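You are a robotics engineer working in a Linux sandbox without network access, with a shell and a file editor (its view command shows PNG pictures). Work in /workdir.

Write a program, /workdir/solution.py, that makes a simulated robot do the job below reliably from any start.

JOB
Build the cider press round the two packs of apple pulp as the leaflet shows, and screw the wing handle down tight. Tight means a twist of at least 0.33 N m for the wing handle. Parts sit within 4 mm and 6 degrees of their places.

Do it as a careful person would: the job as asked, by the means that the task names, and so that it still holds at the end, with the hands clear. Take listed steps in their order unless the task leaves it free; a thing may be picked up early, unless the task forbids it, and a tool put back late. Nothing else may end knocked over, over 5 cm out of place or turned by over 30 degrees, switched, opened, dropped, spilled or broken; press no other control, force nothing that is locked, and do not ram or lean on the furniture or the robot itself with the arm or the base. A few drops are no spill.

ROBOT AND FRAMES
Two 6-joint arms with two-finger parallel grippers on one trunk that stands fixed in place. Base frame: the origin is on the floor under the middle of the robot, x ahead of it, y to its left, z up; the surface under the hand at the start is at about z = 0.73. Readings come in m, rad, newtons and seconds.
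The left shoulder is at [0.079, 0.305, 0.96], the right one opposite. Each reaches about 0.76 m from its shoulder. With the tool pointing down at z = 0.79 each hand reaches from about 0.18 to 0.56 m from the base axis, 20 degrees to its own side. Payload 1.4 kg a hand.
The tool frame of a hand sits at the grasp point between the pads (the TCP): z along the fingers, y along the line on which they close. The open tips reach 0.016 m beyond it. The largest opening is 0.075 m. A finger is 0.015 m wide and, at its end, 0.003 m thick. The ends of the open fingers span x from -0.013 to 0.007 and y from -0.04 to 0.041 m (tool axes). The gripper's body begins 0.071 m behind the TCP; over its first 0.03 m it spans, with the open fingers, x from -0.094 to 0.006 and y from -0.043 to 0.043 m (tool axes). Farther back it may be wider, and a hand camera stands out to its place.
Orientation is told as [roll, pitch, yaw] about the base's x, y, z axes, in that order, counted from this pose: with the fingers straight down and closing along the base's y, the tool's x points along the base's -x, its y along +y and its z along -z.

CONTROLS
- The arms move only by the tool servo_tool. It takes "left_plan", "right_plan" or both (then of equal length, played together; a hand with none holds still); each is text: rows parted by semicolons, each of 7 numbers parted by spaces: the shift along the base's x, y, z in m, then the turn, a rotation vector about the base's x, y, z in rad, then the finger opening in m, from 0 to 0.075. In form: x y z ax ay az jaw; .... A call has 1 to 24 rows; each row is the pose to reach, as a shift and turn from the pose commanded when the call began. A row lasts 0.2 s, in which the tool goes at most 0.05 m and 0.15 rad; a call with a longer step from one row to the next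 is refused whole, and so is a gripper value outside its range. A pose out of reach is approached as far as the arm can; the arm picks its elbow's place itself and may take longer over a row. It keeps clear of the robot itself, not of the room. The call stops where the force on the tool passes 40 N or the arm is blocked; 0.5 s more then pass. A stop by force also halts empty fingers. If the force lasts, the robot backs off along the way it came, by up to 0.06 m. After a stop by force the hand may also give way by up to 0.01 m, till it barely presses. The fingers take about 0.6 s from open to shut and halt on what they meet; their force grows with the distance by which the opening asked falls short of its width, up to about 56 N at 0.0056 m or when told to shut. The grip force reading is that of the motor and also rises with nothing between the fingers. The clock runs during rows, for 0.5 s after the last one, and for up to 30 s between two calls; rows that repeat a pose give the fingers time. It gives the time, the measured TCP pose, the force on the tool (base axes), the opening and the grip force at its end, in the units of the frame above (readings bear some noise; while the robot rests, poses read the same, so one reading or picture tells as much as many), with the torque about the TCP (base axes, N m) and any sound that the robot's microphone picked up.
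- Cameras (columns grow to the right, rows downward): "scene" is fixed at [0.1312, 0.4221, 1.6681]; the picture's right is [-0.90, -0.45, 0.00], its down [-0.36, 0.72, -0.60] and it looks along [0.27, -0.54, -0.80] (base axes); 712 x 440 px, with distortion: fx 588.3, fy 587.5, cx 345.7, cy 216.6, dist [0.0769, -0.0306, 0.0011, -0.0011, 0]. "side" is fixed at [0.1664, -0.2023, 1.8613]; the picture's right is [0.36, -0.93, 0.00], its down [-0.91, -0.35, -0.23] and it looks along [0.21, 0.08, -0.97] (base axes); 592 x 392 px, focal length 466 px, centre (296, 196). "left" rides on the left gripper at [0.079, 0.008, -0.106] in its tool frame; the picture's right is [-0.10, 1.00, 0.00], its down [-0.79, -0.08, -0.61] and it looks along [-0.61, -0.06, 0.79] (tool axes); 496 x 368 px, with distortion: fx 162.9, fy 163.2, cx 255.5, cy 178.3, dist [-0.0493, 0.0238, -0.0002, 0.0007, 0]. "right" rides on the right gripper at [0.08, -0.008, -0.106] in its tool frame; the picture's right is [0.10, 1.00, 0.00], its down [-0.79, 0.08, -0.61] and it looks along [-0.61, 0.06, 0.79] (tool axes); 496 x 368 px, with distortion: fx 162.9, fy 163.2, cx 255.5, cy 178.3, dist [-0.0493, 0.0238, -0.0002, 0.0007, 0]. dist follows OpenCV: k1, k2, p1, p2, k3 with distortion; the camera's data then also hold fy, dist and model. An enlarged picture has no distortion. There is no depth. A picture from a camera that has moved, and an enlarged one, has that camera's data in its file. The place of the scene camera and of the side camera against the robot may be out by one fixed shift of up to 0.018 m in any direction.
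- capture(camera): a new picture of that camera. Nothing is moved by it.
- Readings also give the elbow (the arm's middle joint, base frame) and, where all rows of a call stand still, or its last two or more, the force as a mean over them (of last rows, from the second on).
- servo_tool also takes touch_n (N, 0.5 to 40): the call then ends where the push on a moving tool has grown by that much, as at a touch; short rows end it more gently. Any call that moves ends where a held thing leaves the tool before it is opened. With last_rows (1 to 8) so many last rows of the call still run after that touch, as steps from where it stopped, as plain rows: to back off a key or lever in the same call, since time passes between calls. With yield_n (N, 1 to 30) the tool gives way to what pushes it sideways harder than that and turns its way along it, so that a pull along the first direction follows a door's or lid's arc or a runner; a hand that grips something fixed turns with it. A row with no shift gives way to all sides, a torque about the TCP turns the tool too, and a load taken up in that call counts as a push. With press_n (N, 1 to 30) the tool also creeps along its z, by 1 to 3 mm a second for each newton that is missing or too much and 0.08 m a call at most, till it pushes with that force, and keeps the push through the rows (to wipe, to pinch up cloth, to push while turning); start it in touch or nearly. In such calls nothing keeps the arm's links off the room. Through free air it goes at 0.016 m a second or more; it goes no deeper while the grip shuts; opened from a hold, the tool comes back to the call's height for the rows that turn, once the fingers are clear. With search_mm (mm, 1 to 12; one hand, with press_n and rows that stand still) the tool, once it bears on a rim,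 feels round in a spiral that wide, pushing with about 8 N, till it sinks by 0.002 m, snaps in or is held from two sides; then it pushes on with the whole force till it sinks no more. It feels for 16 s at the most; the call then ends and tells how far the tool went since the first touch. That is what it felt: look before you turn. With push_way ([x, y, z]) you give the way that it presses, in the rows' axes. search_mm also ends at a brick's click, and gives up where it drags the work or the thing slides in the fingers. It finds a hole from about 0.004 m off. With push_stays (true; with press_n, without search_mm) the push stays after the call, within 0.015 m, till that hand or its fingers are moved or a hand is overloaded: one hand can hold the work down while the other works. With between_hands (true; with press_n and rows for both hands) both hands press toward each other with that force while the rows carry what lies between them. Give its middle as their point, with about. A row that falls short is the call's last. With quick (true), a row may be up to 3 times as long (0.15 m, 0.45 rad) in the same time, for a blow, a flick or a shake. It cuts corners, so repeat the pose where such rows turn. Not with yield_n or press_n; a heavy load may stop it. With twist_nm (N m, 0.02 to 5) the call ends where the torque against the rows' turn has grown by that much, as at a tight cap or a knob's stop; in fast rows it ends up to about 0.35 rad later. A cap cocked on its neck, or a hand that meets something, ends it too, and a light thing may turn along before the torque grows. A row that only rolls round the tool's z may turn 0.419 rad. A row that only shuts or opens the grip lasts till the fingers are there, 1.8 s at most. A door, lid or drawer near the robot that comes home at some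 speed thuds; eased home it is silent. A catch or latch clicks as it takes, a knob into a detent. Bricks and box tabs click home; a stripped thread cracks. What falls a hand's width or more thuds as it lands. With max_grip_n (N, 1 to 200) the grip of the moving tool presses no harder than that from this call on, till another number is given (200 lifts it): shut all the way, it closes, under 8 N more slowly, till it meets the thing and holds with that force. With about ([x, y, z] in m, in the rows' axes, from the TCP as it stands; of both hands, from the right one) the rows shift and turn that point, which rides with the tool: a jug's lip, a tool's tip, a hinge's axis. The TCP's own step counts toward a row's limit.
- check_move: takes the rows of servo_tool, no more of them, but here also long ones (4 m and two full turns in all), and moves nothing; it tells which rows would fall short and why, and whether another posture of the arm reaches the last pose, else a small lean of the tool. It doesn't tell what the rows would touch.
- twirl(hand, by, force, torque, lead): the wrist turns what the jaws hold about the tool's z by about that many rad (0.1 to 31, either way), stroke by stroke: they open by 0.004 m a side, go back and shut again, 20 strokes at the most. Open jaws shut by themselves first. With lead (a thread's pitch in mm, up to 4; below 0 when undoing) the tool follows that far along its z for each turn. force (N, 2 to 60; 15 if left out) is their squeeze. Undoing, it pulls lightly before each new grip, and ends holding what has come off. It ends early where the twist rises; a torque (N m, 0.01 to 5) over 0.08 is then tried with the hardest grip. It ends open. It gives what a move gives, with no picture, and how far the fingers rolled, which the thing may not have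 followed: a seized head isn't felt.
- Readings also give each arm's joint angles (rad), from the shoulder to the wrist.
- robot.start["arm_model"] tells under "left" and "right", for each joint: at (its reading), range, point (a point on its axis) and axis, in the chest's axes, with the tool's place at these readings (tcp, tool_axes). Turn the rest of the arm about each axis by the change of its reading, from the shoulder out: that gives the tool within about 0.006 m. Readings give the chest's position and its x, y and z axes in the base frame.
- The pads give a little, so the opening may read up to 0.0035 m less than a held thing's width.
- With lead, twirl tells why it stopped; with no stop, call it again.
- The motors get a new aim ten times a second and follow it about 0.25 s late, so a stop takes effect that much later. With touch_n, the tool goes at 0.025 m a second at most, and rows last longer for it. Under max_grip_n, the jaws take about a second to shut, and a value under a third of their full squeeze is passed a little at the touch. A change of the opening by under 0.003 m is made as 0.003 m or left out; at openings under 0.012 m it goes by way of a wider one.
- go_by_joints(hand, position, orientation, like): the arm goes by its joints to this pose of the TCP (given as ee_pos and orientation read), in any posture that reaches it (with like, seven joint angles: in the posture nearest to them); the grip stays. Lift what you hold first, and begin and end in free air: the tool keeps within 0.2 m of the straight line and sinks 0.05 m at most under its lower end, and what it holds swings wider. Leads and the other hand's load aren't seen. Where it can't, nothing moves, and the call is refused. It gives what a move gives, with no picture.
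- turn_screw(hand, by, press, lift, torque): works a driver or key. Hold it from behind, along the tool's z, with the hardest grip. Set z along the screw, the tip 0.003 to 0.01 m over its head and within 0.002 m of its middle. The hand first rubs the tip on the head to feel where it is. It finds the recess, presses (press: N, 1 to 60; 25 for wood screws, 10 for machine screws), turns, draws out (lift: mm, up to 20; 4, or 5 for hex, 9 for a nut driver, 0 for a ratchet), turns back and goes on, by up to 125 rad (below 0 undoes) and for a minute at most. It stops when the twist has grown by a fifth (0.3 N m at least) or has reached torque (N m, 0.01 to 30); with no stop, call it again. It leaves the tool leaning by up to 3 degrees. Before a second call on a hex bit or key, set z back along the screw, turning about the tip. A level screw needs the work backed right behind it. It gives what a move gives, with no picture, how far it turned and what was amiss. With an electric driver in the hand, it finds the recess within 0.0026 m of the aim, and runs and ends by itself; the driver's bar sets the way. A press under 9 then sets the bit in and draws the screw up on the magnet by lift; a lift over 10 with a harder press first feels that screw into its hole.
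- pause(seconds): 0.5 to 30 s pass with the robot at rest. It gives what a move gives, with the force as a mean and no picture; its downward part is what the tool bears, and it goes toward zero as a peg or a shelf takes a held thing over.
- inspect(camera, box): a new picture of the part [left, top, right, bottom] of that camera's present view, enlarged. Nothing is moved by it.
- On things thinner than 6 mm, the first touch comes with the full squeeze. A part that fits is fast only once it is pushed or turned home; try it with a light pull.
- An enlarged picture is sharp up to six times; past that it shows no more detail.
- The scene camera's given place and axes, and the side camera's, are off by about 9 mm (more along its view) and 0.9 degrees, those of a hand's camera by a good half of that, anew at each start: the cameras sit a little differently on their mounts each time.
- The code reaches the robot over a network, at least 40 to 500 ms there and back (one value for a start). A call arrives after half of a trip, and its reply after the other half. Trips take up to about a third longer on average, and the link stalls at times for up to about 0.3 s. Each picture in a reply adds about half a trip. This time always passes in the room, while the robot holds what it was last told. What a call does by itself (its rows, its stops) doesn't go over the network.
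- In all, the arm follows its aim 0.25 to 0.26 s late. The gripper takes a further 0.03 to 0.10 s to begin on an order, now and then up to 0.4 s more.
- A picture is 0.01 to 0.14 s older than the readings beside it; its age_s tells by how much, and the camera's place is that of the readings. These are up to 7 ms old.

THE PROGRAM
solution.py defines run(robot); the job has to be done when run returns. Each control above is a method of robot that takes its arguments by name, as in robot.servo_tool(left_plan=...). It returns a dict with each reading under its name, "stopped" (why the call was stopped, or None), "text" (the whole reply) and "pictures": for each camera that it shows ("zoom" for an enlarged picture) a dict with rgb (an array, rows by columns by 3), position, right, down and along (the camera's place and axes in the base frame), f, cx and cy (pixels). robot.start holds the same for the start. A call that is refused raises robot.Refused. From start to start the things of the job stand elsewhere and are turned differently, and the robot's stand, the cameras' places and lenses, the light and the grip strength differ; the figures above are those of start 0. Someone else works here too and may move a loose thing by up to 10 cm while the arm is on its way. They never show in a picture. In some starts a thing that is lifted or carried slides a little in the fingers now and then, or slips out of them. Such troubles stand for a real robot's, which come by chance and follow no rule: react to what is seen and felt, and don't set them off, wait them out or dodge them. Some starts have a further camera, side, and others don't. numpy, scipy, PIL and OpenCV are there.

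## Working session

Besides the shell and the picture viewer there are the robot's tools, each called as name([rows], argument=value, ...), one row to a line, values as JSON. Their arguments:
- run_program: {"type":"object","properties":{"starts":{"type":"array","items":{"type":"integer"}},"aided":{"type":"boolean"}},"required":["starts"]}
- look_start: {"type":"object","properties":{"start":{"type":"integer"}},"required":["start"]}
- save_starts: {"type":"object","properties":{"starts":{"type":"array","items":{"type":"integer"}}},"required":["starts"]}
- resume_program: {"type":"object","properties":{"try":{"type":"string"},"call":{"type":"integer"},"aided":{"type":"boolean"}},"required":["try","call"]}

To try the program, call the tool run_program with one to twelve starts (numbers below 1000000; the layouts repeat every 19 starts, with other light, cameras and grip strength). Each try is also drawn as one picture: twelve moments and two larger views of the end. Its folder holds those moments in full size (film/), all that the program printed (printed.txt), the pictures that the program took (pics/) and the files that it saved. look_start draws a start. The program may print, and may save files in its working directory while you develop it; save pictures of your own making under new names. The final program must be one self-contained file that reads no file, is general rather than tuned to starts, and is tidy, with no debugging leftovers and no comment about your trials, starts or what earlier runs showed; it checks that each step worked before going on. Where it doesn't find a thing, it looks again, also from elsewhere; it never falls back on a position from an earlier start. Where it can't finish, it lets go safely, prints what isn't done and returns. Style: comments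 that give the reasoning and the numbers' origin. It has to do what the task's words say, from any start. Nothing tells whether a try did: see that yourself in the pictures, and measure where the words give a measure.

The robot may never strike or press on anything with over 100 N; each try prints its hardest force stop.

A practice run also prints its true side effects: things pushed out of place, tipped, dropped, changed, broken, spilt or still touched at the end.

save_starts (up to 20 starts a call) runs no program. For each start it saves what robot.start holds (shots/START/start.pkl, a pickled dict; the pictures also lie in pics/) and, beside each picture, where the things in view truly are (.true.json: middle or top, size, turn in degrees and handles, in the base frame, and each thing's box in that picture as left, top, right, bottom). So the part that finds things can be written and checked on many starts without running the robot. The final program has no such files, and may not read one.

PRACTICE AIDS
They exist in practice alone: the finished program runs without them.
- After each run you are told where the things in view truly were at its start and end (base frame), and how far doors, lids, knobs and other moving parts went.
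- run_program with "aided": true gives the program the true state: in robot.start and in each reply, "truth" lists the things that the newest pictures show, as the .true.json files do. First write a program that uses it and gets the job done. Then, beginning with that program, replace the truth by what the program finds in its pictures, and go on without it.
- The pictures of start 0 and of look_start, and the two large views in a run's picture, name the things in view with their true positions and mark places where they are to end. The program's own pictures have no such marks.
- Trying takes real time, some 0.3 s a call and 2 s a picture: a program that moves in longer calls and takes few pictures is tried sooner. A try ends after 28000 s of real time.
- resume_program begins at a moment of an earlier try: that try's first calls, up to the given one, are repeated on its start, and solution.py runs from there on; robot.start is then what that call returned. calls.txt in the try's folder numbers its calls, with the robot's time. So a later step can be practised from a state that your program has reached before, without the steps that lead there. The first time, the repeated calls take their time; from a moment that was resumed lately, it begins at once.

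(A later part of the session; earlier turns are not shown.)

```bash
cd /workdir; cat src/a_geom.py src/b_kin.py src/c_shape.py src/d_view.py
```

```text
import copy
import heapq
import math

import cv2
import numpy as np
from scipy.linalg import block_diag
from scipy.spatial.transform import Rotation

UP = np.array([0.0, 0.0, 1.0])
TOOL_DOWN = np.diag([-1.0, 1.0, -1.0])    # tool axes at roll = pitch = yaw = 0
DEG = math.pi / 180


def rot(v):
    """Rotation matrix of a rotation vector."""
    return cv2.Rodrigues(np.asarray(v, float).reshape(3, 1))[0]


def rotvec(R):
    return Rotation.from_matrix(R).as_rotvec()


def rx(a):
    return rot([a, 0, 0])


def ry(a):
    return rot([0, a, 0])


def rz(a):
    return rot([0, 0, a])


def pose(R=None, p=(0, 0, 0)):
    T = np.eye(4)
    if R is not None:
        T[:3, :3] = R
    T[:3, 3] = p
    return T


def inv(T):
    out = T.copy()
    out[..., :3, :3] = np.swapaxes(T[..., :3, :3], -1, -2)
    out[..., :3, 3] = -np.einsum("...ji,...j->...i", T[..., :3, :3], T[..., :3, 3])
    return out


def apply(T, pts):
    """Points moved by one pose, or by each of a stack of poses."""
    shift = T[:3, 3] if T.ndim == 2 else T[:, None, :3, 3]
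    return np.asarray(pts, float) @ np.swapaxes(T[..., :3, :3], -1, -2) + shift


def nudged(T, twist):
    """T shifted and turned by a small twist along and about its own axes."""
    return T @ pose(rot(twist[3:]), twist[:3])


def twist_of(T):
    return np.r_[T[:3, 3], rotvec(T[:3, :3])]


def adjoint(T):
    """Carries a twist from the frame T into the outer frame."""
    A = np.zeros((6, 6))
    A[:3, :3] = A[3:, 3:] = T[:3, :3]
    A[:3, 3:] = np.cross(T[:3, 3], T[:3, :3].T).T
    return A


def turned(T, v, about):
    """T turned by the rotation vector v (outer axes) about the point `about`."""
    R = rot(v)
    return pose(R @ T[:3, :3], R @ (T[:3, 3] - about) + about)


def blend(A, B, s):
    v = rotvec(B[:3, :3] @ A[:3, :3].T)
    return pose(rot(v * s) @ A[:3, :3], A[:3, 3] + s * (B[:3, 3] - A[:3, 3]))


def gap(A, B):
    """Shift and turn (outer axes) that lead from pose A to pose B."""
    return B[:3, 3] - A[:3, 3], rotvec(B[:3, :3] @ A[:3, :3].T)


def unit(v):
    v = np.asarray(v, float)
    return v / (np.linalg.norm(v) + 1e-12)


def norm(v):
    return float(np.linalg.norm(v))


def wrap(a, period=2 * math.pi):
    return (a + period / 2) % period - period / 2


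def yaw_of(T):
    return math.atan2(T[1, 0] - T[0, 1], T[0, 0] + T[1, 1])


def tilt_of(T):
    return math.acos(min(1.0, max(-1.0, T[2, 2])))
def shifted(T, shifts):
    """Copies of the pose or poses T, moved by `shifts` (outer axes)."""
    shifts = np.asarray(shifts, float)
    out = np.broadcast_to(T, np.broadcast_shapes(T.shape[:-2], shifts.shape[:-1]) + (4, 4)).copy()
    out[..., :3, 3] += shifts
    return out




# ---------------------------------------------------------------- kinematics
# Link lengths from robot.start["arm_model"], turned back to the posture with an
# upright upper arm and the tool straight down. Joint angles are counted from
# that posture and have the same sense on both arms: swivel, shoulder, elbow,
# wrist pitch, wrist yaw, roll.
SWIVEL_X, SWIVEL_Y, SHOULDER_OUT, SHOULDER_Z = 0.06, 0.3, 0.02, 0.96
UPPER, FORE, FORE_UP = 0.264, 0.245, 0.06
WRIST, TOOL_LEN, TOOL_OFF = 0.074, 0.1663, 0.044
FORE_LEN, FORE_ANGLE = math.hypot(FORE, FORE_UP), math.atan2(FORE_UP, FORE)
Q_LOW = np.array([-2.58, -1.535, -1.32, -3.106, -1.535, -2.059])
Q_HIGH = np.array([2.58, 2.059, 1.483, -0.035, 1.535, 2.059])
JOINT_AXES = [2, 1, 1, 1, 0, 2]
LINKS = [(SHOULDER_OUT, 0, 0), (0, 0, UPPER), (FORE, 0, FORE_UP), (0, 0, -WRIST), (0, 0, 0), (-TOOL_OFF, 0, -TOOL_LEN)]
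SIDE = {"left": 1, "right": -1}


def joints_of(hand, reading):
    s, h = SIDE[hand], math.pi / 2
    a = reading
    return np.array([-s * a[0], a[1], a[3] - h, a[4] - h, s * (a[5] - h), s * a[6]])


def links(hand, q):
    """Frames [..., 7, 4, 4] of the six joints, each after its turn, and of the tool."""
    q = np.asarray(q, float)
    T = pose(None, [SWIVEL_X, SIDE[hand] * SWIVEL_Y, SHOULDER_Z])
    frames = []
    for n, (k, link) in enumerate(zip(JOINT_AXES, LINKS)):
        i, j = (k + 1) % 3, (k + 2) % 3
        turn = np.tile(np.eye(4), q.shape[:-1] + (1, 1))
        turn[..., i, i] = turn[..., j, j] = np.cos(q[..., n])
        turn[..., j, i], turn[..., i, j] = np.sin(q[..., n]), -np.sin(q[..., n])
        frames.append(T @ turn)
        T = frames[-1] @ pose(None, link)
    return np.stack(frames + [T @ pose(TOOL_DOWN)], -3)


def fk(hand, q):
    return links(hand, q)[..., 6, :, :]


def joint_twists(hand, q):
    """The twist (base frame, about its origin) of the tool for a unit turn of each joint, as columns."""
    frames = links(hand, q)
    axes = frames[np.arange(6), :3, JOINT_AXES]
    return np.c_[np.cross(frames[:6, :3, 3], axes), axes].T


def ik(hand, T, bias=np.zeros(6)):
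    """Joint angles (elbow up) for tool poses T[..., 4, 4], and the reserve of each.

    The reserve is the smallest distance to a joint's limit or to the stretched
    elbow, in rad; it is negative for a pose out of reach. The limits hold for
    the motors' readings, which are short of the true angles by `bias`.
    """
    x, z, p = T[..., :3, 0], T[..., :3, 2], T[..., :3, 3]
    w = p - TOOL_OFF * x - TOOL_LEN * z
    dx, dy = w[..., 0] - SWIVEL_X, w[..., 1] - SIDE[hand] * SWIVEL_Y
    swivel = np.arctan2(dy, dx)
    c, s = np.cos(swivel), np.sin(swivel)
    zu, zv = c * z[..., 0] + s * z[..., 1], c * z[..., 1] - s * z[..., 0]
    pitch = np.arctan2(-zu, -z[..., 2])
    yaw = np.arcsin(np.clip(zv, -1, 1))
    u = np.hypot(dx, dy) - SHOULDER_OUT + WRIST * np.sin(pitch)
    h = w[..., 2] - SHOULDER_Z + WRIST * np.cos(pitch)
    span = np.hypot(u, h)
    bend = np.arccos(np.clip((span ** 2 - UPPER ** 2 - FORE_LEN ** 2) / (2 * UPPER * FORE_LEN), -1, 1))
    shoulder = np.arctan2(u, h) - np.arctan2(FORE_LEN * np.sin(bend), UPPER + FORE_LEN * np.cos(bend))
    elbow = bend - (math.pi / 2 - FORE_ANGLE)
    xu, xv = c * x[..., 0] + s * x[..., 1], c * x[..., 1] - s * x[..., 0]
    ahead = np.cos(pitch) * xu - np.sin(pitch) * x[..., 2]
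    above = np.sin(pitch) * xu + np.cos(pitch) * x[..., 2]
    roll = np.arctan2(-(np.cos(yaw) * xv + np.sin(yaw) * above), -ahead)
    q = np.stack([swivel, shoulder, elbow, pitch - shoulder - elbow, yaw, roll], -1)
    reserve = np.minimum(q - bias - Q_LOW, Q_HIGH - q + bias).min(-1)
    reserve = np.minimum(reserve, bend - bias[2] - 0.25 - 10 * np.maximum(span - UPPER - FORE_LEN, 0))
    return q, reserve


# -------------------------------------------------------------------- shapes
class Convex:
    """The points with normals @ x <= offsets, and within `radius` of an upright axis if given."""

    def __init__(self, normals, offsets, radius=None, centre=(0, 0)):
        self.normals, self.offsets = np.array(normals, float), np.array(offsets, float)
        self.radius, self.centre = radius, np.array(centre, float)

    def span(self, origin, rays):
        """Where the rays origin + t * rays go in and come out."""
        along = rays @ self.normals.T
        along = np.where(np.abs(along) < 1e-12, 1e-12, along)
        t = (self.offsets - self.normals @ origin) / along
        enter, leave = np.where(along < 0, t, -1e9).max(1), np.where(along > 0, t, 1e9).min(1)
        if self.radius:
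            o, d = origin[:2] - self.centre, rays[:, :2]
            a, b = (d * d).sum(1) + 1e-15, d @ o
            root = np.sqrt(np.maximum(b * b - a * (o @ o - self.radius ** 2), 0))
            enter, leave = np.maximum(enter, (-b - root) / a), np.minimum(leave, (-b + root) / a)
        return enter, leave

    def distance(self, pts):
        """Signed distance of points, a lower bound near the corners."""
        d = (pts @ self.normals.T - self.offsets).max(-1)
        if self.radius:
            d = np.maximum(d, np.linalg.norm(pts[..., :2] - self.centre, axis=-1) - self.radius)
        return d


def slab(z0, z1, radius=None, centre=(0, 0)):
    return Convex([-UP, UP], [-z0, z1], radius, centre)


def oblong(x0, x1, y0, y1, yaw=0.0):
    return np.array([[x0, y0], [x1, y0], [x1, y1], [x0, y1]]) @ rz(yaw)[:2, :2].T


def bow(radius, flat, z, facets):
    """Corners of the part of a circle beyond x = flat."""
    a = np.linspace(-1, 1, facets + 1) * math.acos(flat / radius)
    return np.c_[radius * np.cos(a), radius * np.sin(a), np.full(len(a), z)]


class Shape:
    """A part as solids (each less an optional hollow) and as samples of its edges.

    An edge sample is a row of: point, tangent, the normals of its two faces,
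    the radius to which the edge is rounded, the number of its stretch, and how it
    shows: 0 always, 1 only as a contour, 2 never.
    """

    def __init__(self, step=0.002):
        self.step = step
        self.solids, self.barrels, self.edges = [], [], np.zeros((0, 15))

    def add_edge(self, pts, tangent, n1, n2, bevel, soft=0):
        rows = np.zeros((len(pts), 15))
        rows[:, 0:3], rows[:, 3:6], rows[:, 6:9], rows[:, 9:12] = pts, tangent, n1, n2
        # Samples share a number, and so their errors, in stretches of about 20 mm.
        stretch = np.arange(len(pts)) * max(1, round(len(pts) * self.step / 0.02)) // len(pts)
        rows[:, 12], rows[:, 13], rows[:, 14] = bevel, len(self.edges) + stretch, soft
        self.edges = np.vstack([self.edges, rows])

    def line(self, a, b, n1, n2, bevel=0.0, soft=0):
        a, b = np.array(a, float), np.array(b, float)
        n = max(1, int(norm(b - a) / self.step + 0.137))
        self.add_edge(a + np.outer((np.arange(n) + 0.5) / n, b - a), unit(b - a), n1, n2, bevel, soft)

    def arc(self, radius, z, face, side=1, bevel=0.0, centre=(0, 0)):
        n = max(16, int(2 * math.pi * radius / self.step + 0.137))
        a = 2 * math.pi * (np.arange(n) + 0.5) / n
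        out = np.c_[np.cos(a), np.sin(a), np.zeros(n)]
        self.add_edge(radius * out + [*centre, z], np.cross(UP, out), side * out, face * UP, bevel)

    def walls(self, outline, z0, z1, bevel=0.0, side=1, edges="tbv"):
        """Top, bottom and vertical edges of an upright prism; returns the prism."""
        pts = np.c_[outline, np.zeros(len(outline))]
        normals = [unit(np.cross(b - a, UP)) for a, b in zip(pts, np.roll(pts, -1, 0))]
        for k, (a, b) in enumerate(zip(pts, np.roll(pts, -1, 0))):
            n, before = side * normals[k], side * normals[k - 1]
            if "t" in edges:
                self.line(a + z1 * UP, b + z1 * UP, n, UP, bevel)
            if "b" in edges:
                self.line(a + z0 * UP, b + z0 * UP, n, -UP, bevel)
            if "v" in edges:
                self.line(a + z0 * UP, a + z1 * UP, n, before, bevel)
        return Convex(normals + [-UP, UP], [n @ a for n, a in zip(normals, pts)] + [-z0, z1])

    def prism(self, outline, z0, z1, bevel=0.0, edges="tbv", hollow=None):
        self.solids.append((self.walls(outline, z0, z1, bevel, 1, edges), hollow))

    def bore(self, radius, z0, z1, bevel=0.0, edges="tb"):
        for key, z, face in (("t", z1, 1), ("b", z0, -1)):
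            if key in edges:
                self.arc(radius, z, face, -1, bevel)
        return slab(z0 - 1e-4, z1 + 1e-4, radius)

    def cylinder(self, radius, z0, z1, bevel=0.0, edges="tbv", hollow=None, centre=(0, 0)):
        for key, z, face in (("t", z1, 1), ("b", z0, -1)):
            if key in edges:
                self.arc(radius, z, face, 1, bevel, centre)
        if "v" in edges:
            self.barrels.append((radius, z0 + bevel, z1 - bevel, centre))
        self.solids.append((slab(z0, z1, radius, centre), hollow))

    def loft(self, rings, bevel=0.0, crease=0.8):
        """A convex body through rings of corners (anticlockwise about the way they are stacked).

        Edges whose faces meet at less than `crease` rad count only as contours.
        """
        rings = np.array(rings, float)
        after = np.roll(rings, -1, 1)
        sides = np.cross(after[1:] - rings[:-1], rings[1:] - after[:-1])
        sides /= np.linalg.norm(sides, axis=2, keepdims=True)
        ends = [sign * unit(np.cross(rings[k], after[k]).sum(0)) for sign, k in ((-1, 0), (1, -1))]
        for i, j in np.ndindex(rings.shape[:2]):
            below = sides[i - 1, j] if i else ends[0]
            above = sides[i, j] if i < len(sides) else ends[1]
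            edges = [(after[i, j], below, above)]
            if i < len(sides):
                edges.append((rings[i + 1, j], sides[i, j], sides[i, j - 1]))
            for end, n1, n2 in edges:
                self.line(rings[i, j], end, n1, n2, bevel, n1 @ n2 > math.cos(crease))
        normals = np.vstack([sides.reshape(-1, 3), ends])
        self.solids.append((Convex(normals, (rings.reshape(-1, 3) @ normals.T).max(0)), None))

    def done(self):
        """Work out the bounding box and the points by which contact is tested."""
        pts = [self.edges[:, :3]]
        for radius, z0, z1, centre in self.barrels:
            n = max(6, int(2 * math.pi * radius / 0.012))
            a, z = np.meshgrid(2 * math.pi * np.arange(n) / n, np.arange(z0, z1, 0.005))
            pts.append(np.c_[radius * np.cos(a.ravel()) + centre[0], radius * np.sin(a.ravel()) + centre[1], z.ravel()])
        pts = np.vstack(pts)
        self.low, self.high = pts.min(0), pts.max(0)
        self.middle, self.radius = (self.low + self.high) / 2, norm(self.high - self.low) / 2
        self.corners = np.array([np.where(k, self.high, self.low) for k in np.ndindex(2, 2, 2)])
        self.points = pts[np.unique(np.round(pts / max(0.004, self.step)), axis=0, return_index=True)[1]]
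        return self

    def outline(self, eye):
        """The edge samples that face the eye: points, tangents, edge numbers, the points before rounding."""
        e = self.edges
        ray = e[:, :3] - eye
        front1, front2 = (ray * e[:, 6:9]).sum(1) < 0, (ray * e[:, 9:12]).sum(1) < 0
        contour = front1 != front2
        # A rounded edge shows its contour, or its highlight, a little inside the sharp corner.
        middle = e[:, 6:9] + e[:, 9:12]
        out = np.where(contour[:, None], np.cross(ray, e[:, 3:6]), middle)
        out *= (np.where((out * middle).sum(1) < 0, -1, 1) / (np.linalg.norm(out, axis=1) + 1e-12))[:, None]
        inset = middle / np.maximum(1 + (e[:, 6:9] * e[:, 9:12]).sum(1), 0.3)[:, None]
        seen = (contour & (e[:, 14] < 2)) | (front1 & (e[:, 14] == 0))
        parts = [np.c_[e[:, :3] + e[:, 12:13] * (out - inset), e[:, 3:6], e[:, 13], e[:, :3]][seen]]
        for k, (radius, z0, z1, centre) in enumerate(self.barrels):
            to_eye = eye[:2] - centre
            n = max(1, int((z1 - z0) / self.step + 0.137))
            for side in (-1, 1):
                a = math.atan2(to_eye[1], to_eye[0]) + side * math.acos(min(1, radius / (norm(to_eye) + 1e-9)))
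                x, y = centre[0] + radius * math.cos(a), centre[1] + radius * math.sin(a)
                rows = np.tile([x, y, 0, 0, 0, 1, -100.0 * (2 * k + 1 + (side > 0)), x, y, 0], (n, 1))
                rows[:, 2] = rows[:, 9] = z0 + (z1 - z0) * (np.arange(n) + 0.5) / n
                parts.append(rows)
        rows = np.vstack(parts)
        return rows[:, :3], rows[:, 3:6], rows[:, 6], rows[:, 7:]

    def depth(self, origin, rays, graze=0.0):
        """First t at which each of the unit rays is inside the part for longer than `graze`."""
        first = np.full(len(rays), 1e9)
        to_middle = self.middle - origin
        near = np.nonzero(to_middle @ to_middle - (rays @ to_middle) ** 2 < self.radius ** 2)[0]
        for solid, hollow in self.solids if len(near) else ():
            enter, leave = solid.span(origin, rays[near])
            enter = np.maximum(enter, 0)
            if hollow is not None:
                h0, h1 = hollow.span(origin, rays[near])
                enter = np.where((h0 <= enter + graze) & (h1 > enter), h1, enter)
            first[near] = np.where(leave - enter > graze, np.minimum(first[near], enter), first[near])
        return first

    def distance(self, pts):
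        d = np.full(pts.shape[:-1], 1e9)
        for solid, hollow in self.solids:
            ds = solid.distance(pts)
            d = np.minimum(d, ds if hollow is None else np.maximum(ds, -hollow.distance(pts)))
        return d


def clearance(a, poses_a, b, poses_b, cap):
    """The gap between two shapes, up to `cap`, for each pair of poses [n, 4, 4] or [4, 4]."""
    a_in_b = (inv(poses_b) @ poses_a).reshape(-1, 4, 4)
    gaps = np.full(len(a_in_b), cap)
    sides = ((a, b, a_in_b), (b, a, inv(a_in_b)))
    near = np.ones(len(gaps), bool)
    for one, other, T in sides:
        box = apply(T, one.corners)
        near &= ((box.min(1) < other.high + cap) & (box.max(1) > other.low - cap)).all(1)
    near = np.nonzero(near)[0]
    for chunk in np.array_split(near, len(near) // 200 + 1) if len(near) else ():
        for one, other, T in sides:
            pts = apply(T[chunk], one.points)
            k, j = np.nonzero(((pts > other.low - cap) & (pts < other.high + cap)).all(2))
            np.minimum.at(gaps, chunk[k], other.distance(pts[k, j]))
    return gaps




# ------------------------------------------------------------------ pictures
class View:
    """One picture with its lens, and the edge measures taken from it."""

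    def __init__(self, picture):
        self.rgb = np.ascontiguousarray(picture["rgb"])
        self.height, self.width = self.rgb.shape[:2]
        self.focal = np.array([picture["f"], picture.get("fy", picture["f"])], float)
        self.centre = np.array([picture["cx"], picture["cy"]], float)
        self.dist = np.array(picture.get("dist", np.zeros(5)), float)
        self.corner = 1.2 * ((self.centre / self.focal) ** 2).sum()
        u, _, vt = np.linalg.svd(np.c_[picture["right"], picture["down"], picture["along"]])
        self.given = pose(u @ vt, picture["position"])
        # Brightness and two colour differences, the latter stressed: shading and
        # wood grain change mostly the brightness.
        c = self.rgb.astype(np.float32)
        c = np.log(cv2.GaussianBlur(c, (0, 0), 0.7) + 60) * 1.35
        r, g, b = c[..., 0], c[..., 1], c[..., 2]
        self.colour = np.dstack([(r + g + b) / 3, 1.2 * (r - g), 1.2 * (g - b)])
        self.fields = {}

    def enlarged(self, box):
        """The lens, without a picture, that an enlargement of `box` would have."""
        lens, zoom = copy.copy(self), self.width / (box[2] - box[0])
        lens.focal, lens.centre = self.focal * zoom, (self.centre - box[:2]) * zoom
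        return lens

    def project(self, pts):
        """Pixels of points given in the camera's frame."""
        z = np.maximum(pts[..., 2], 1e-3)
        x, y = np.clip(pts[..., 0] / z, -4, 4), np.clip(pts[..., 1] / z, -4, 4)
        if self.dist.any():
            k1, k2, p1, p2, k3 = self.dist
            r2 = x * x + y * y
            tame = np.minimum(r2, self.corner)
            g = 1 + tame * (k1 + tame * (k2 + tame * k3))
            x, y = x * g + 2 * p1 * x * y + p2 * (r2 + 2 * x * x), y * g + p1 * (r2 + 2 * y * y) + 2 * p2 * x * y
        return np.stack([x, y], -1) * self.focal + self.centre - 0.5

    def rays(self, pixels):
        """Directions in the camera's frame (z = 1) of pixels."""
        K = np.array([[self.focal[0], 0, self.centre[0] - 0.5], [0, self.focal[1], self.centre[1] - 0.5], [0, 0, 1]])
        xy = cv2.undistortPoints(np.asarray(pixels, float).reshape(-1, 1, 2), K, self.dist).reshape(-1, 2)
        return np.c_[xy, np.ones(len(xy))]

    def inside(self, px, margin=3):
        return ((px[..., 0] > margin) & (px[..., 0] < self.width - 1 - margin)
                & (px[..., 1] > margin) & (px[..., 1] < self.height - 1 - margin))

    def field(self, blur):
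        """Edge direction as a doubled-angle vector, near 1 long on clear edges; clutter averages out."""
        if blur not in self.fields:
            if blur:
                self.fields[blur] = cv2.GaussianBlur(self.field(0), (0, 0), blur) * math.sqrt(1 + blur ** 2 / 2)
            else:
                gx, gy = (cv2.Sobel(self.colour, cv2.CV_32F, *d, scale=1 / 8) for d in ((1, 0), (0, 1)))
                xx, xy, yy = (gx * gx).sum(2), (gx * gy).sum(2), (gy * gy).sum(2)
                level = xx + yy + 1.5 * cv2.GaussianBlur(xx + yy, (0, 0), 3) + 0.015 ** 2
                self.fields[0] = np.dstack([xx - yy, 2 * xy]) / level[..., None]
        return self.fields[blur]

    def edge_score(self, px, normals, blur):
        """How well the picture's edges at px[hypothesis, sample] run along the model's."""
        px = px.astype(np.float32)
        out = []
        for k in range(0, len(px), 20000):
            out.append(cv2.remap(self.field(blur), px[k:k + 20000], None, cv2.INTER_LINEAR))
        f = np.concatenate(out)
        nx, ny = normals[..., 0], normals[..., 1]
        return f[..., 0] * (nx * nx - ny * ny) + f[..., 1] * 2 * nx * ny

    def edges_near(self, px, normals, reach):
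        """Offsets (px) and strengths (0..1) of the picture's edges along each normal."""
        steps = np.arange(-reach - 2, reach + 3, dtype=np.float32)
        line = px[:, None] + steps[None, :, None] * normals[:, None]
        tangent = (normals[:, ::-1] * [-1, 1])[:, None]
        profile = sum(cv2.remap(self.colour, (line + t * tangent).astype(np.float32), None, cv2.INTER_LINEAR,
                                borderMode=cv2.BORDER_REPLICATE) for t in (-3, -1.5, 0, 1.5, 3)) / 5
        slope = np.linalg.norm(profile[:, 2:] - profile[:, :-2], axis=2) / 2
        before, here, after = slope[:, :-2], slope[:, 1:-1], slope[:, 2:]
        peak = (here > before) & (here >= after)
        offset = steps[2:-2] + np.clip(0.5 * (after - before) / (2 * here - before - after + 1e-9), -0.5, 0.5)
        return offset, peak * here ** 2 / (here ** 2 + 0.025 ** 2 + 0.15 * slope.max(1, keepdims=True) ** 2)
```

```bash
cd /workdir; cat src/e_parts.py src/f_belief.py
```

```text
# --------------------------------------------------------------------- parts
# All sizes are in metres and come from fitting these outlines to close pictures
# of the parts. Each part's frame has z up as it is fitted in the press, with its
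# origin in the bottom face; round parts, packs and plates have it on their axis.
TABLE_Z, BOARD = 0.73, 0.009
SLOT_R, SLOT_TOP, PAN_FLOOR, SPINDLE_TOP = 0.0615, 0.0475, 0.028, 0.2178
STAVE = np.array([0.011, 0.042, 0.115])
PACK_R, PACK_FLAT, PACK_H = 0.0482, 0.0082, 0.094
PLATE_H, BLOCK_H, COLLAR_H, WING_H = 0.037, 0.024, 0.014, 0.030


def pan_shape():
    """The spindle is the z axis, the spout points along -x and the rib runs along y."""
    s = Shape(0.003)
    s.arc(0.1005, 0.0452, 1, -1, 0.001)
    s.cylinder(0.107, 0.0295, 0.0452, 0.001, hollow=slab(PAN_FLOOR + 0.002, 1, 0.1005))
    s.cylinder(0.006, PAN_FLOOR, SPINDLE_TOP, 0.003, edges="tv")
    for k in range(8):
        a = (k + 0.5) * math.pi / 4
        slot = s.walls(oblong(0.0555, 0.0675, -0.022, 0.022, a), PAN_FLOOR, SLOT_TOP + 1e-5, 0.0006, -1, "t")
        s.prism(oblong(0.053, 0.071, -0.0245, 0.0245, a), PAN_FLOOR, SLOT_TOP, 0.0006, "t", slot)
    for a in (0, math.pi):
        s.prism(oblong(-0.004, 0.004, 0.007, 0.052, a), PAN_FLOOR, 0.041, 0.0008, "t")
    gutter = s.walls(oblong(-0.1314, -0.1, -0.012, 0.012), 0.025, 0.0377, 0.0008, -1, "")
    s.prism(oblong(-0.1313, -0.1, -0.0153, 0.0153), 0.022, 0.0376, 0.0008, "tbv", gutter)
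    for k in range(4):
        a = (k + 0.5) * math.pi / 2
        s.cylinder(0.0135, 0, 0.029, 0, "b", centre=(0.099 * math.cos(a), 0.099 * math.sin(a)))
    return s.done()


def box_shape(x0, x1, y0, y1, z0, z1, bevel=0.0, step=0.002):
    s = Shape(step)
    s.prism(oblong(x0, x1, y0, y1), z0, z1, bevel)
    return s.done()


def stave_shape():
    return box_shape(-STAVE[0] / 2, STAVE[0] / 2, -STAVE[1] / 2, STAVE[1] / 2, 0, STAVE[2], 0.0008)


def pack_shape():
    s = Shape(0.003)
    rings = ((0.0025, 0), (0, 0.008), (0, PACK_H - 0.008), (0.0025, PACK_H))
    s.loft([bow(PACK_R - inset, PACK_FLAT + inset, z, 10) for inset, z in rings])
    return s.done()


def hoop_shape():
    s = Shape(0.003)
    s.cylinder(0.0765, 0, 0.0187, 0.001, hollow=s.bore(0.0555, 0.0157, 0.0187, 0.0003))
    for a in (0, math.pi):
        s.prism(oblong(-0.0155, 0.0155, 0.0634, 0.0687, a), 0.0187, 0.041, 0.0012)
    return s.done()


def plate_shape():
    s = Shape()
    s.loft([bow(0.0515, 0.0078, z, 12) for z in (0, 0.0132)], 0.0003)
    s.prism(oblong(0.0212, 0.0368, -0.0298, 0.0298), 0.0132, PLATE_H, 0.001)
    return s.done()


def block_shape():
    s = Shape()
    s.prism(oblong(-0.046, 0.046, -0.018, 0.018), 0, BLOCK_H, 0.0003, hollow=s.bore(0.0069, 0, BLOCK_H))
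    return s.done()


def collar_shape():
    s = Shape()
    s.cylinder(0.019, 0, COLLAR_H, 0.0007, hollow=s.bore(0.0066, 0, COLLAR_H, 0.0007))
    return s.done()


def wing_shape():
    s = Shape()
    s.cylinder(0.015, 0, WING_H, 0.0007, hollow=s.bore(0.0061, 0, WING_H, 0.0005))
    for a in (0, math.pi):
        s.prism(oblong(-0.0055, 0.0055, 0.012, 0.0485, a), 0.013, WING_H, 0.0025)
    return s.done()


def rack_shape():
    """A board with four grooves across x, each for two staves; the origin is amid the staves, on the table."""
    s = Shape(0.004)
    s.prism(oblong(-0.1906, 0.112, -0.1153, 0.1153), 0, BOARD, 0.0005, "t")
    for x in (np.arange(4) - 1.5) * 0.055:
        for side in (-0.0109, 0.0109):
            s.prism(oblong(x + side - 0.0046, x + side + 0.0046, -0.08, 0.08), BOARD, 0.0316, 0.0005, "t")
    return s.done()


def finger_shape(sides, opening=0.0):
    """The fingers on the given sides (+1, -1) of the tool's y axis."""
    s = Shape()
    # In mm: z, then x of the back and of the front, then the thickness.
    layers = [(-57, -90, 10, 22), (-45, -86, 9.4, 17.8), (-35, -60, 8.7, 14.3), (-24, -37.8, 7.9, 10.3),
              (-12, -27.7, 7, 6.7), (9, -12.1, 5.5, 4.2), (16, -6, 5, 3.2)]
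    for side in sides:
        rings = [np.c_[oblong(back, front, *sorted(side * (np.array([0.5, thick]) + 500 * opening))), [z] * 4] / 1000
                 for z, back, front, thick in layers]
        for pair in zip(rings, rings[1:]):
            s.loft(pair)
    # No edge shows where two layers meet, and near its root the finger is only roughly of this shape.
    x, z, level = s.edges[:, 0], s.edges[:, 2], np.abs(s.edges[:, 5]) < 0.01
    s.edges[(level & (z < 0.015)) | (z < -0.045) | ((z < -0.024) & (x < 0)), 14] = 2
    return s.done()


def palm_shape():
    """The gripper's body and motor, in the tool's frame."""
    s = Shape(0.006)
    s.prism(oblong(-0.092, 0.008, -0.044, 0.044), -0.084, -0.057)
    s.cylinder(0.030, -0.2, -0.084, centre=(-TOOL_OFF, 0))
    return s.done()


def stalk_shape():
    """The hand's camera on its stalk, in the tool's frame."""
    s = Shape(0.006)
    s.prism(oblong(-0.02, 0.066, -0.016, 0.016), -0.125, -0.1)
    s.prism(oblong(0.064, 0.101, -0.024, 0.024), -0.131, -0.092)
    return s.done()


FINGERS, PALM, STALK = {side: finger_shape([side]) for side in (1, -1)}, palm_shape(), stalk_shape()
# Boxes round the upper arm, the forearm and the wrist, each with the joint whose frame it rides in.
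LIMBS = [(1, box_shape(-0.035, 0.035, -0.045, 0.045, 0.04, UPPER + 0.04, step=0.015)),
         (2, box_shape(-0.04, FORE + 0.035, -0.04, 0.04, 0.015, FORE_UP + 0.035, step=0.015)),
         (3, box_shape(-0.04, 0.08, -0.036, 0.036, -WRIST - 0.035, 0.035, step=0.012))]


def hand_bodies(tool, opening):
    """Shapes and poses of the two fingers, the palm and the camera."""
    across = tool[..., :3, 1] * np.asarray(opening)[..., None] / 2
    return [(FINGERS[side], shifted(tool, side * across)) for side in FINGERS] + [(PALM, tool), (STALK, tool)]


def pinches(points, axis, width, cost=0.0, step=7.5):
    """Grips at `points` that close along the level `axis`, coming from every direction round it."""
    grips = []
    for point in np.array(points, float).reshape(-1, 3) / 1000:
        for angle in np.arange(-180, 180, step) * DEG:
            along = rot(np.multiply(axis, angle)) @ -UP
            # The middle of a pad's flat end lies 6 mm beyond the TCP.
            grips.append((pose(np.c_[np.cross(axis, along), axis, along], point - 0.006 * along), width / 1000, cost))
    return grips


class Kind:
    """A sort of part: its shape, the turns that leave it looking the same, and the ways to hold it.

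    `rough` is how closely its outline follows the model.
    """

    def __init__(self, name, shape, symmetry=1, grips=(), rough=0.0003):
        self.name, self.shape, self.rough = name, shape, rough
        self.turns = np.array([pose(rz(2 * math.pi * k / symmetry)) for k in range(symmetry)])
        if grips:
            tools, widths, costs = map(np.array, zip(*grips))
            gaps = [clearance(body, poses, shape, np.eye(4), 0.003) for body, poses in hand_bodies(tools, widths + 0.006)]
            free = np.min(gaps, 0) > 0.0015
            self.tools, self.widths, self.costs = tools[free], widths[free], costs[free]


def part_kinds():
    """Points are in mm in the part's frame; a grip costs more the less firmly it holds."""
    x, y = np.eye(3)[:2]
    stave, pack, hoop, plate, block, collar, wing = ([] for _ in range(7))
    for z, cost in ((111, 1.0), (106, 0.4), (98, 0.1), (85, 0.1), (65, 0.2), (48, 0.3)):
        stave += pinches([0, 0, z], y, 42, cost + 0.3) + pinches([0, 0, z], x, 11, cost)
        stave += pinches([[0, -12, z], [0, 12, z]], x, 11, cost + 0.3, 15)
    hoop += pinches([0, 66, 32], y, 5.3) + pinches([0, 66, 32], -y, 5.3)
    for sign in (1, -1):
        for off, width, cost in ((0, 40, 0), (10, 39.7, 0.1), (17, 38.5, 0.4), (23, 37, 1.0)):
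            for side in {off, -off}:
                pack += pinches([[8.2 + width / 2, side, z] for z in (84, 74, 55)], sign * x, width, cost)
        for a in np.arange(-60, 61, 20) * DEG:
            hoop += pinches(rz(a) @ [66, 0, 13], sign * rz(a) @ x, 21, 0.8, 15)
        for off, cost in ((0, 0), (11, 0.2), (21, 0.5)):
            plate += pinches([[29, side, 28] for side in {off, -off}], sign * x, 15.6, cost)
        plate += pinches([29, 0, 28], sign * y, 59.6, 0.2)
    for off, cost in ((0, 0), (14, 0.2), (28, 0.6)):
        block += pinches([[side, 0, 15] for side in {off, -off}], y, 36, cost)
    for z, cost in ((10, 0), (12, 0.2), (14, 0.6)):
        collar += pinches([0, 0, z], y, 38, cost)
    wing += pinches([0, 0, 16], x, 30) + pinches([0, 0, 22], x, 30, 0.2)
    wing += pinches([[0, 30, 22], [0, -30, 22]], x, 11, 0.5)
    return {kind.name: kind for kind in (
        Kind("pan", pan_shape()), Kind("rack", rack_shape(), rough=0.0006),
        Kind("stave", stave_shape(), 2, stave), Kind("pack", pack_shape(), 1, pack, 0.0015),
        Kind("hoop", hoop_shape(), 2, hoop), Kind("plate", plate_shape(), 1, plate),
        Kind("block", block_shape(), 2, block), Kind("collar", collar_shape(), 24, collar),
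        Kind("wing", wing_shape(), 2, wing))}


# -------------------------------------------------------------------- belief
class Belief:
    """One Kalman filter over the errors of everything whose pose matters.

    Cameras, arms and things all enrol here. A picture tells how a thing lies
    against a camera; the filter shares the surprise out among them, so the arms
    and cameras get calibrated by the same looks that find the parts.
    """

    def __init__(self):
        self.cov = np.zeros((0, 0))
        self.members = []

    def enrol(self, member, spread):
        start = len(self.cov)
        self.cov = block_diag(self.cov, np.diag(np.square(spread)))
        self.members.append(member)
        return slice(start, len(self.cov))

    def relation(self, frame, other):
        """How the twist of `frame` against `other` (None: the base), in its own axes, hangs on the errors."""
        return adjoint(inv(frame.T)) @ (frame.jacobian() - (other.jacobian() if other else 0))

    def spread(self, frame, other):
        H = self.relation(frame, other)
        return H @ self.cov @ H.T

    def fuse(self, frame, other, seen, info, pull=np.zeros(6)):
        """Take in that `frame` lies at `seen` in `other`; info and pull are the fit's curvature and slope."""
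        applied = np.zeros(len(self.cov))
        for _ in range(3):
            H = self.relation(frame, other)
            miss = twist_of(inv(frame.T) @ (other.T if other else np.eye(4)) @ seen)
            PH = self.cov @ H.T
            gain = PH @ np.linalg.inv(np.eye(6) + info @ H @ PH)
            errors = gain @ (info @ (miss + H @ applied) + pull)
            for member in self.members:
                member.correct((errors - applied)[member.slot])
            applied = errors
        self.cov -= gain @ info @ PH.T
        self.cov = (self.cov + self.cov.T) / 2


class Frame:
    """A pose in a parent frame (None: the base), with an uncertain twist in its own axes."""

    def __init__(self, belief, parent, local, spread):
        self.belief, self.parent, self.local = belief, parent, local
        self.slot = belief.enrol(self, spread)

    @property
    def T(self):
        return self.parent.T @ self.local if self.parent else self.local

    def jacobian(self):
        J = self.parent.jacobian() if self.parent else np.zeros((6, len(self.belief.cov)))
        J[:, self.slot] += adjoint(self.T)
        return J

    def correct(self, errors):
        self.local = nudged(self.local, errors)

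    def attach(self, parent):
        """From now on ride with `parent`."""
        H, cov = self.belief.relation(self, parent), self.belief.cov
        self.local = inv(parent.T) @ self.T if parent else self.T
        self.parent = parent
        cov[self.slot] = H @ cov
        cov[:, self.slot] = cov @ H.T

    def loosen(self, spread, axes=None):
        """Allow for an unseen shift and turn along and about `axes` (its own if None)."""
        A = np.eye(6) if axes is None else adjoint(inv(self.T) @ axes)
        self.belief.cov[self.slot, self.slot] += A @ np.diag(np.square(spread)) @ A.T

    def reset(self, parent, local, spread, axes=None):
        """Forget what was known, and start anew."""
        self.parent, self.local = parent, local
        self.belief.cov[self.slot] = self.belief.cov[:, self.slot] = 0
        self.loosen(spread, axes)


def spread6(shift, turn):
    """Six spreads from one or three for the shift (mm) and for the turn (degrees)."""
    return np.r_[np.ones(3) * shift / 1000, np.ones(3) * turn * DEG]
```

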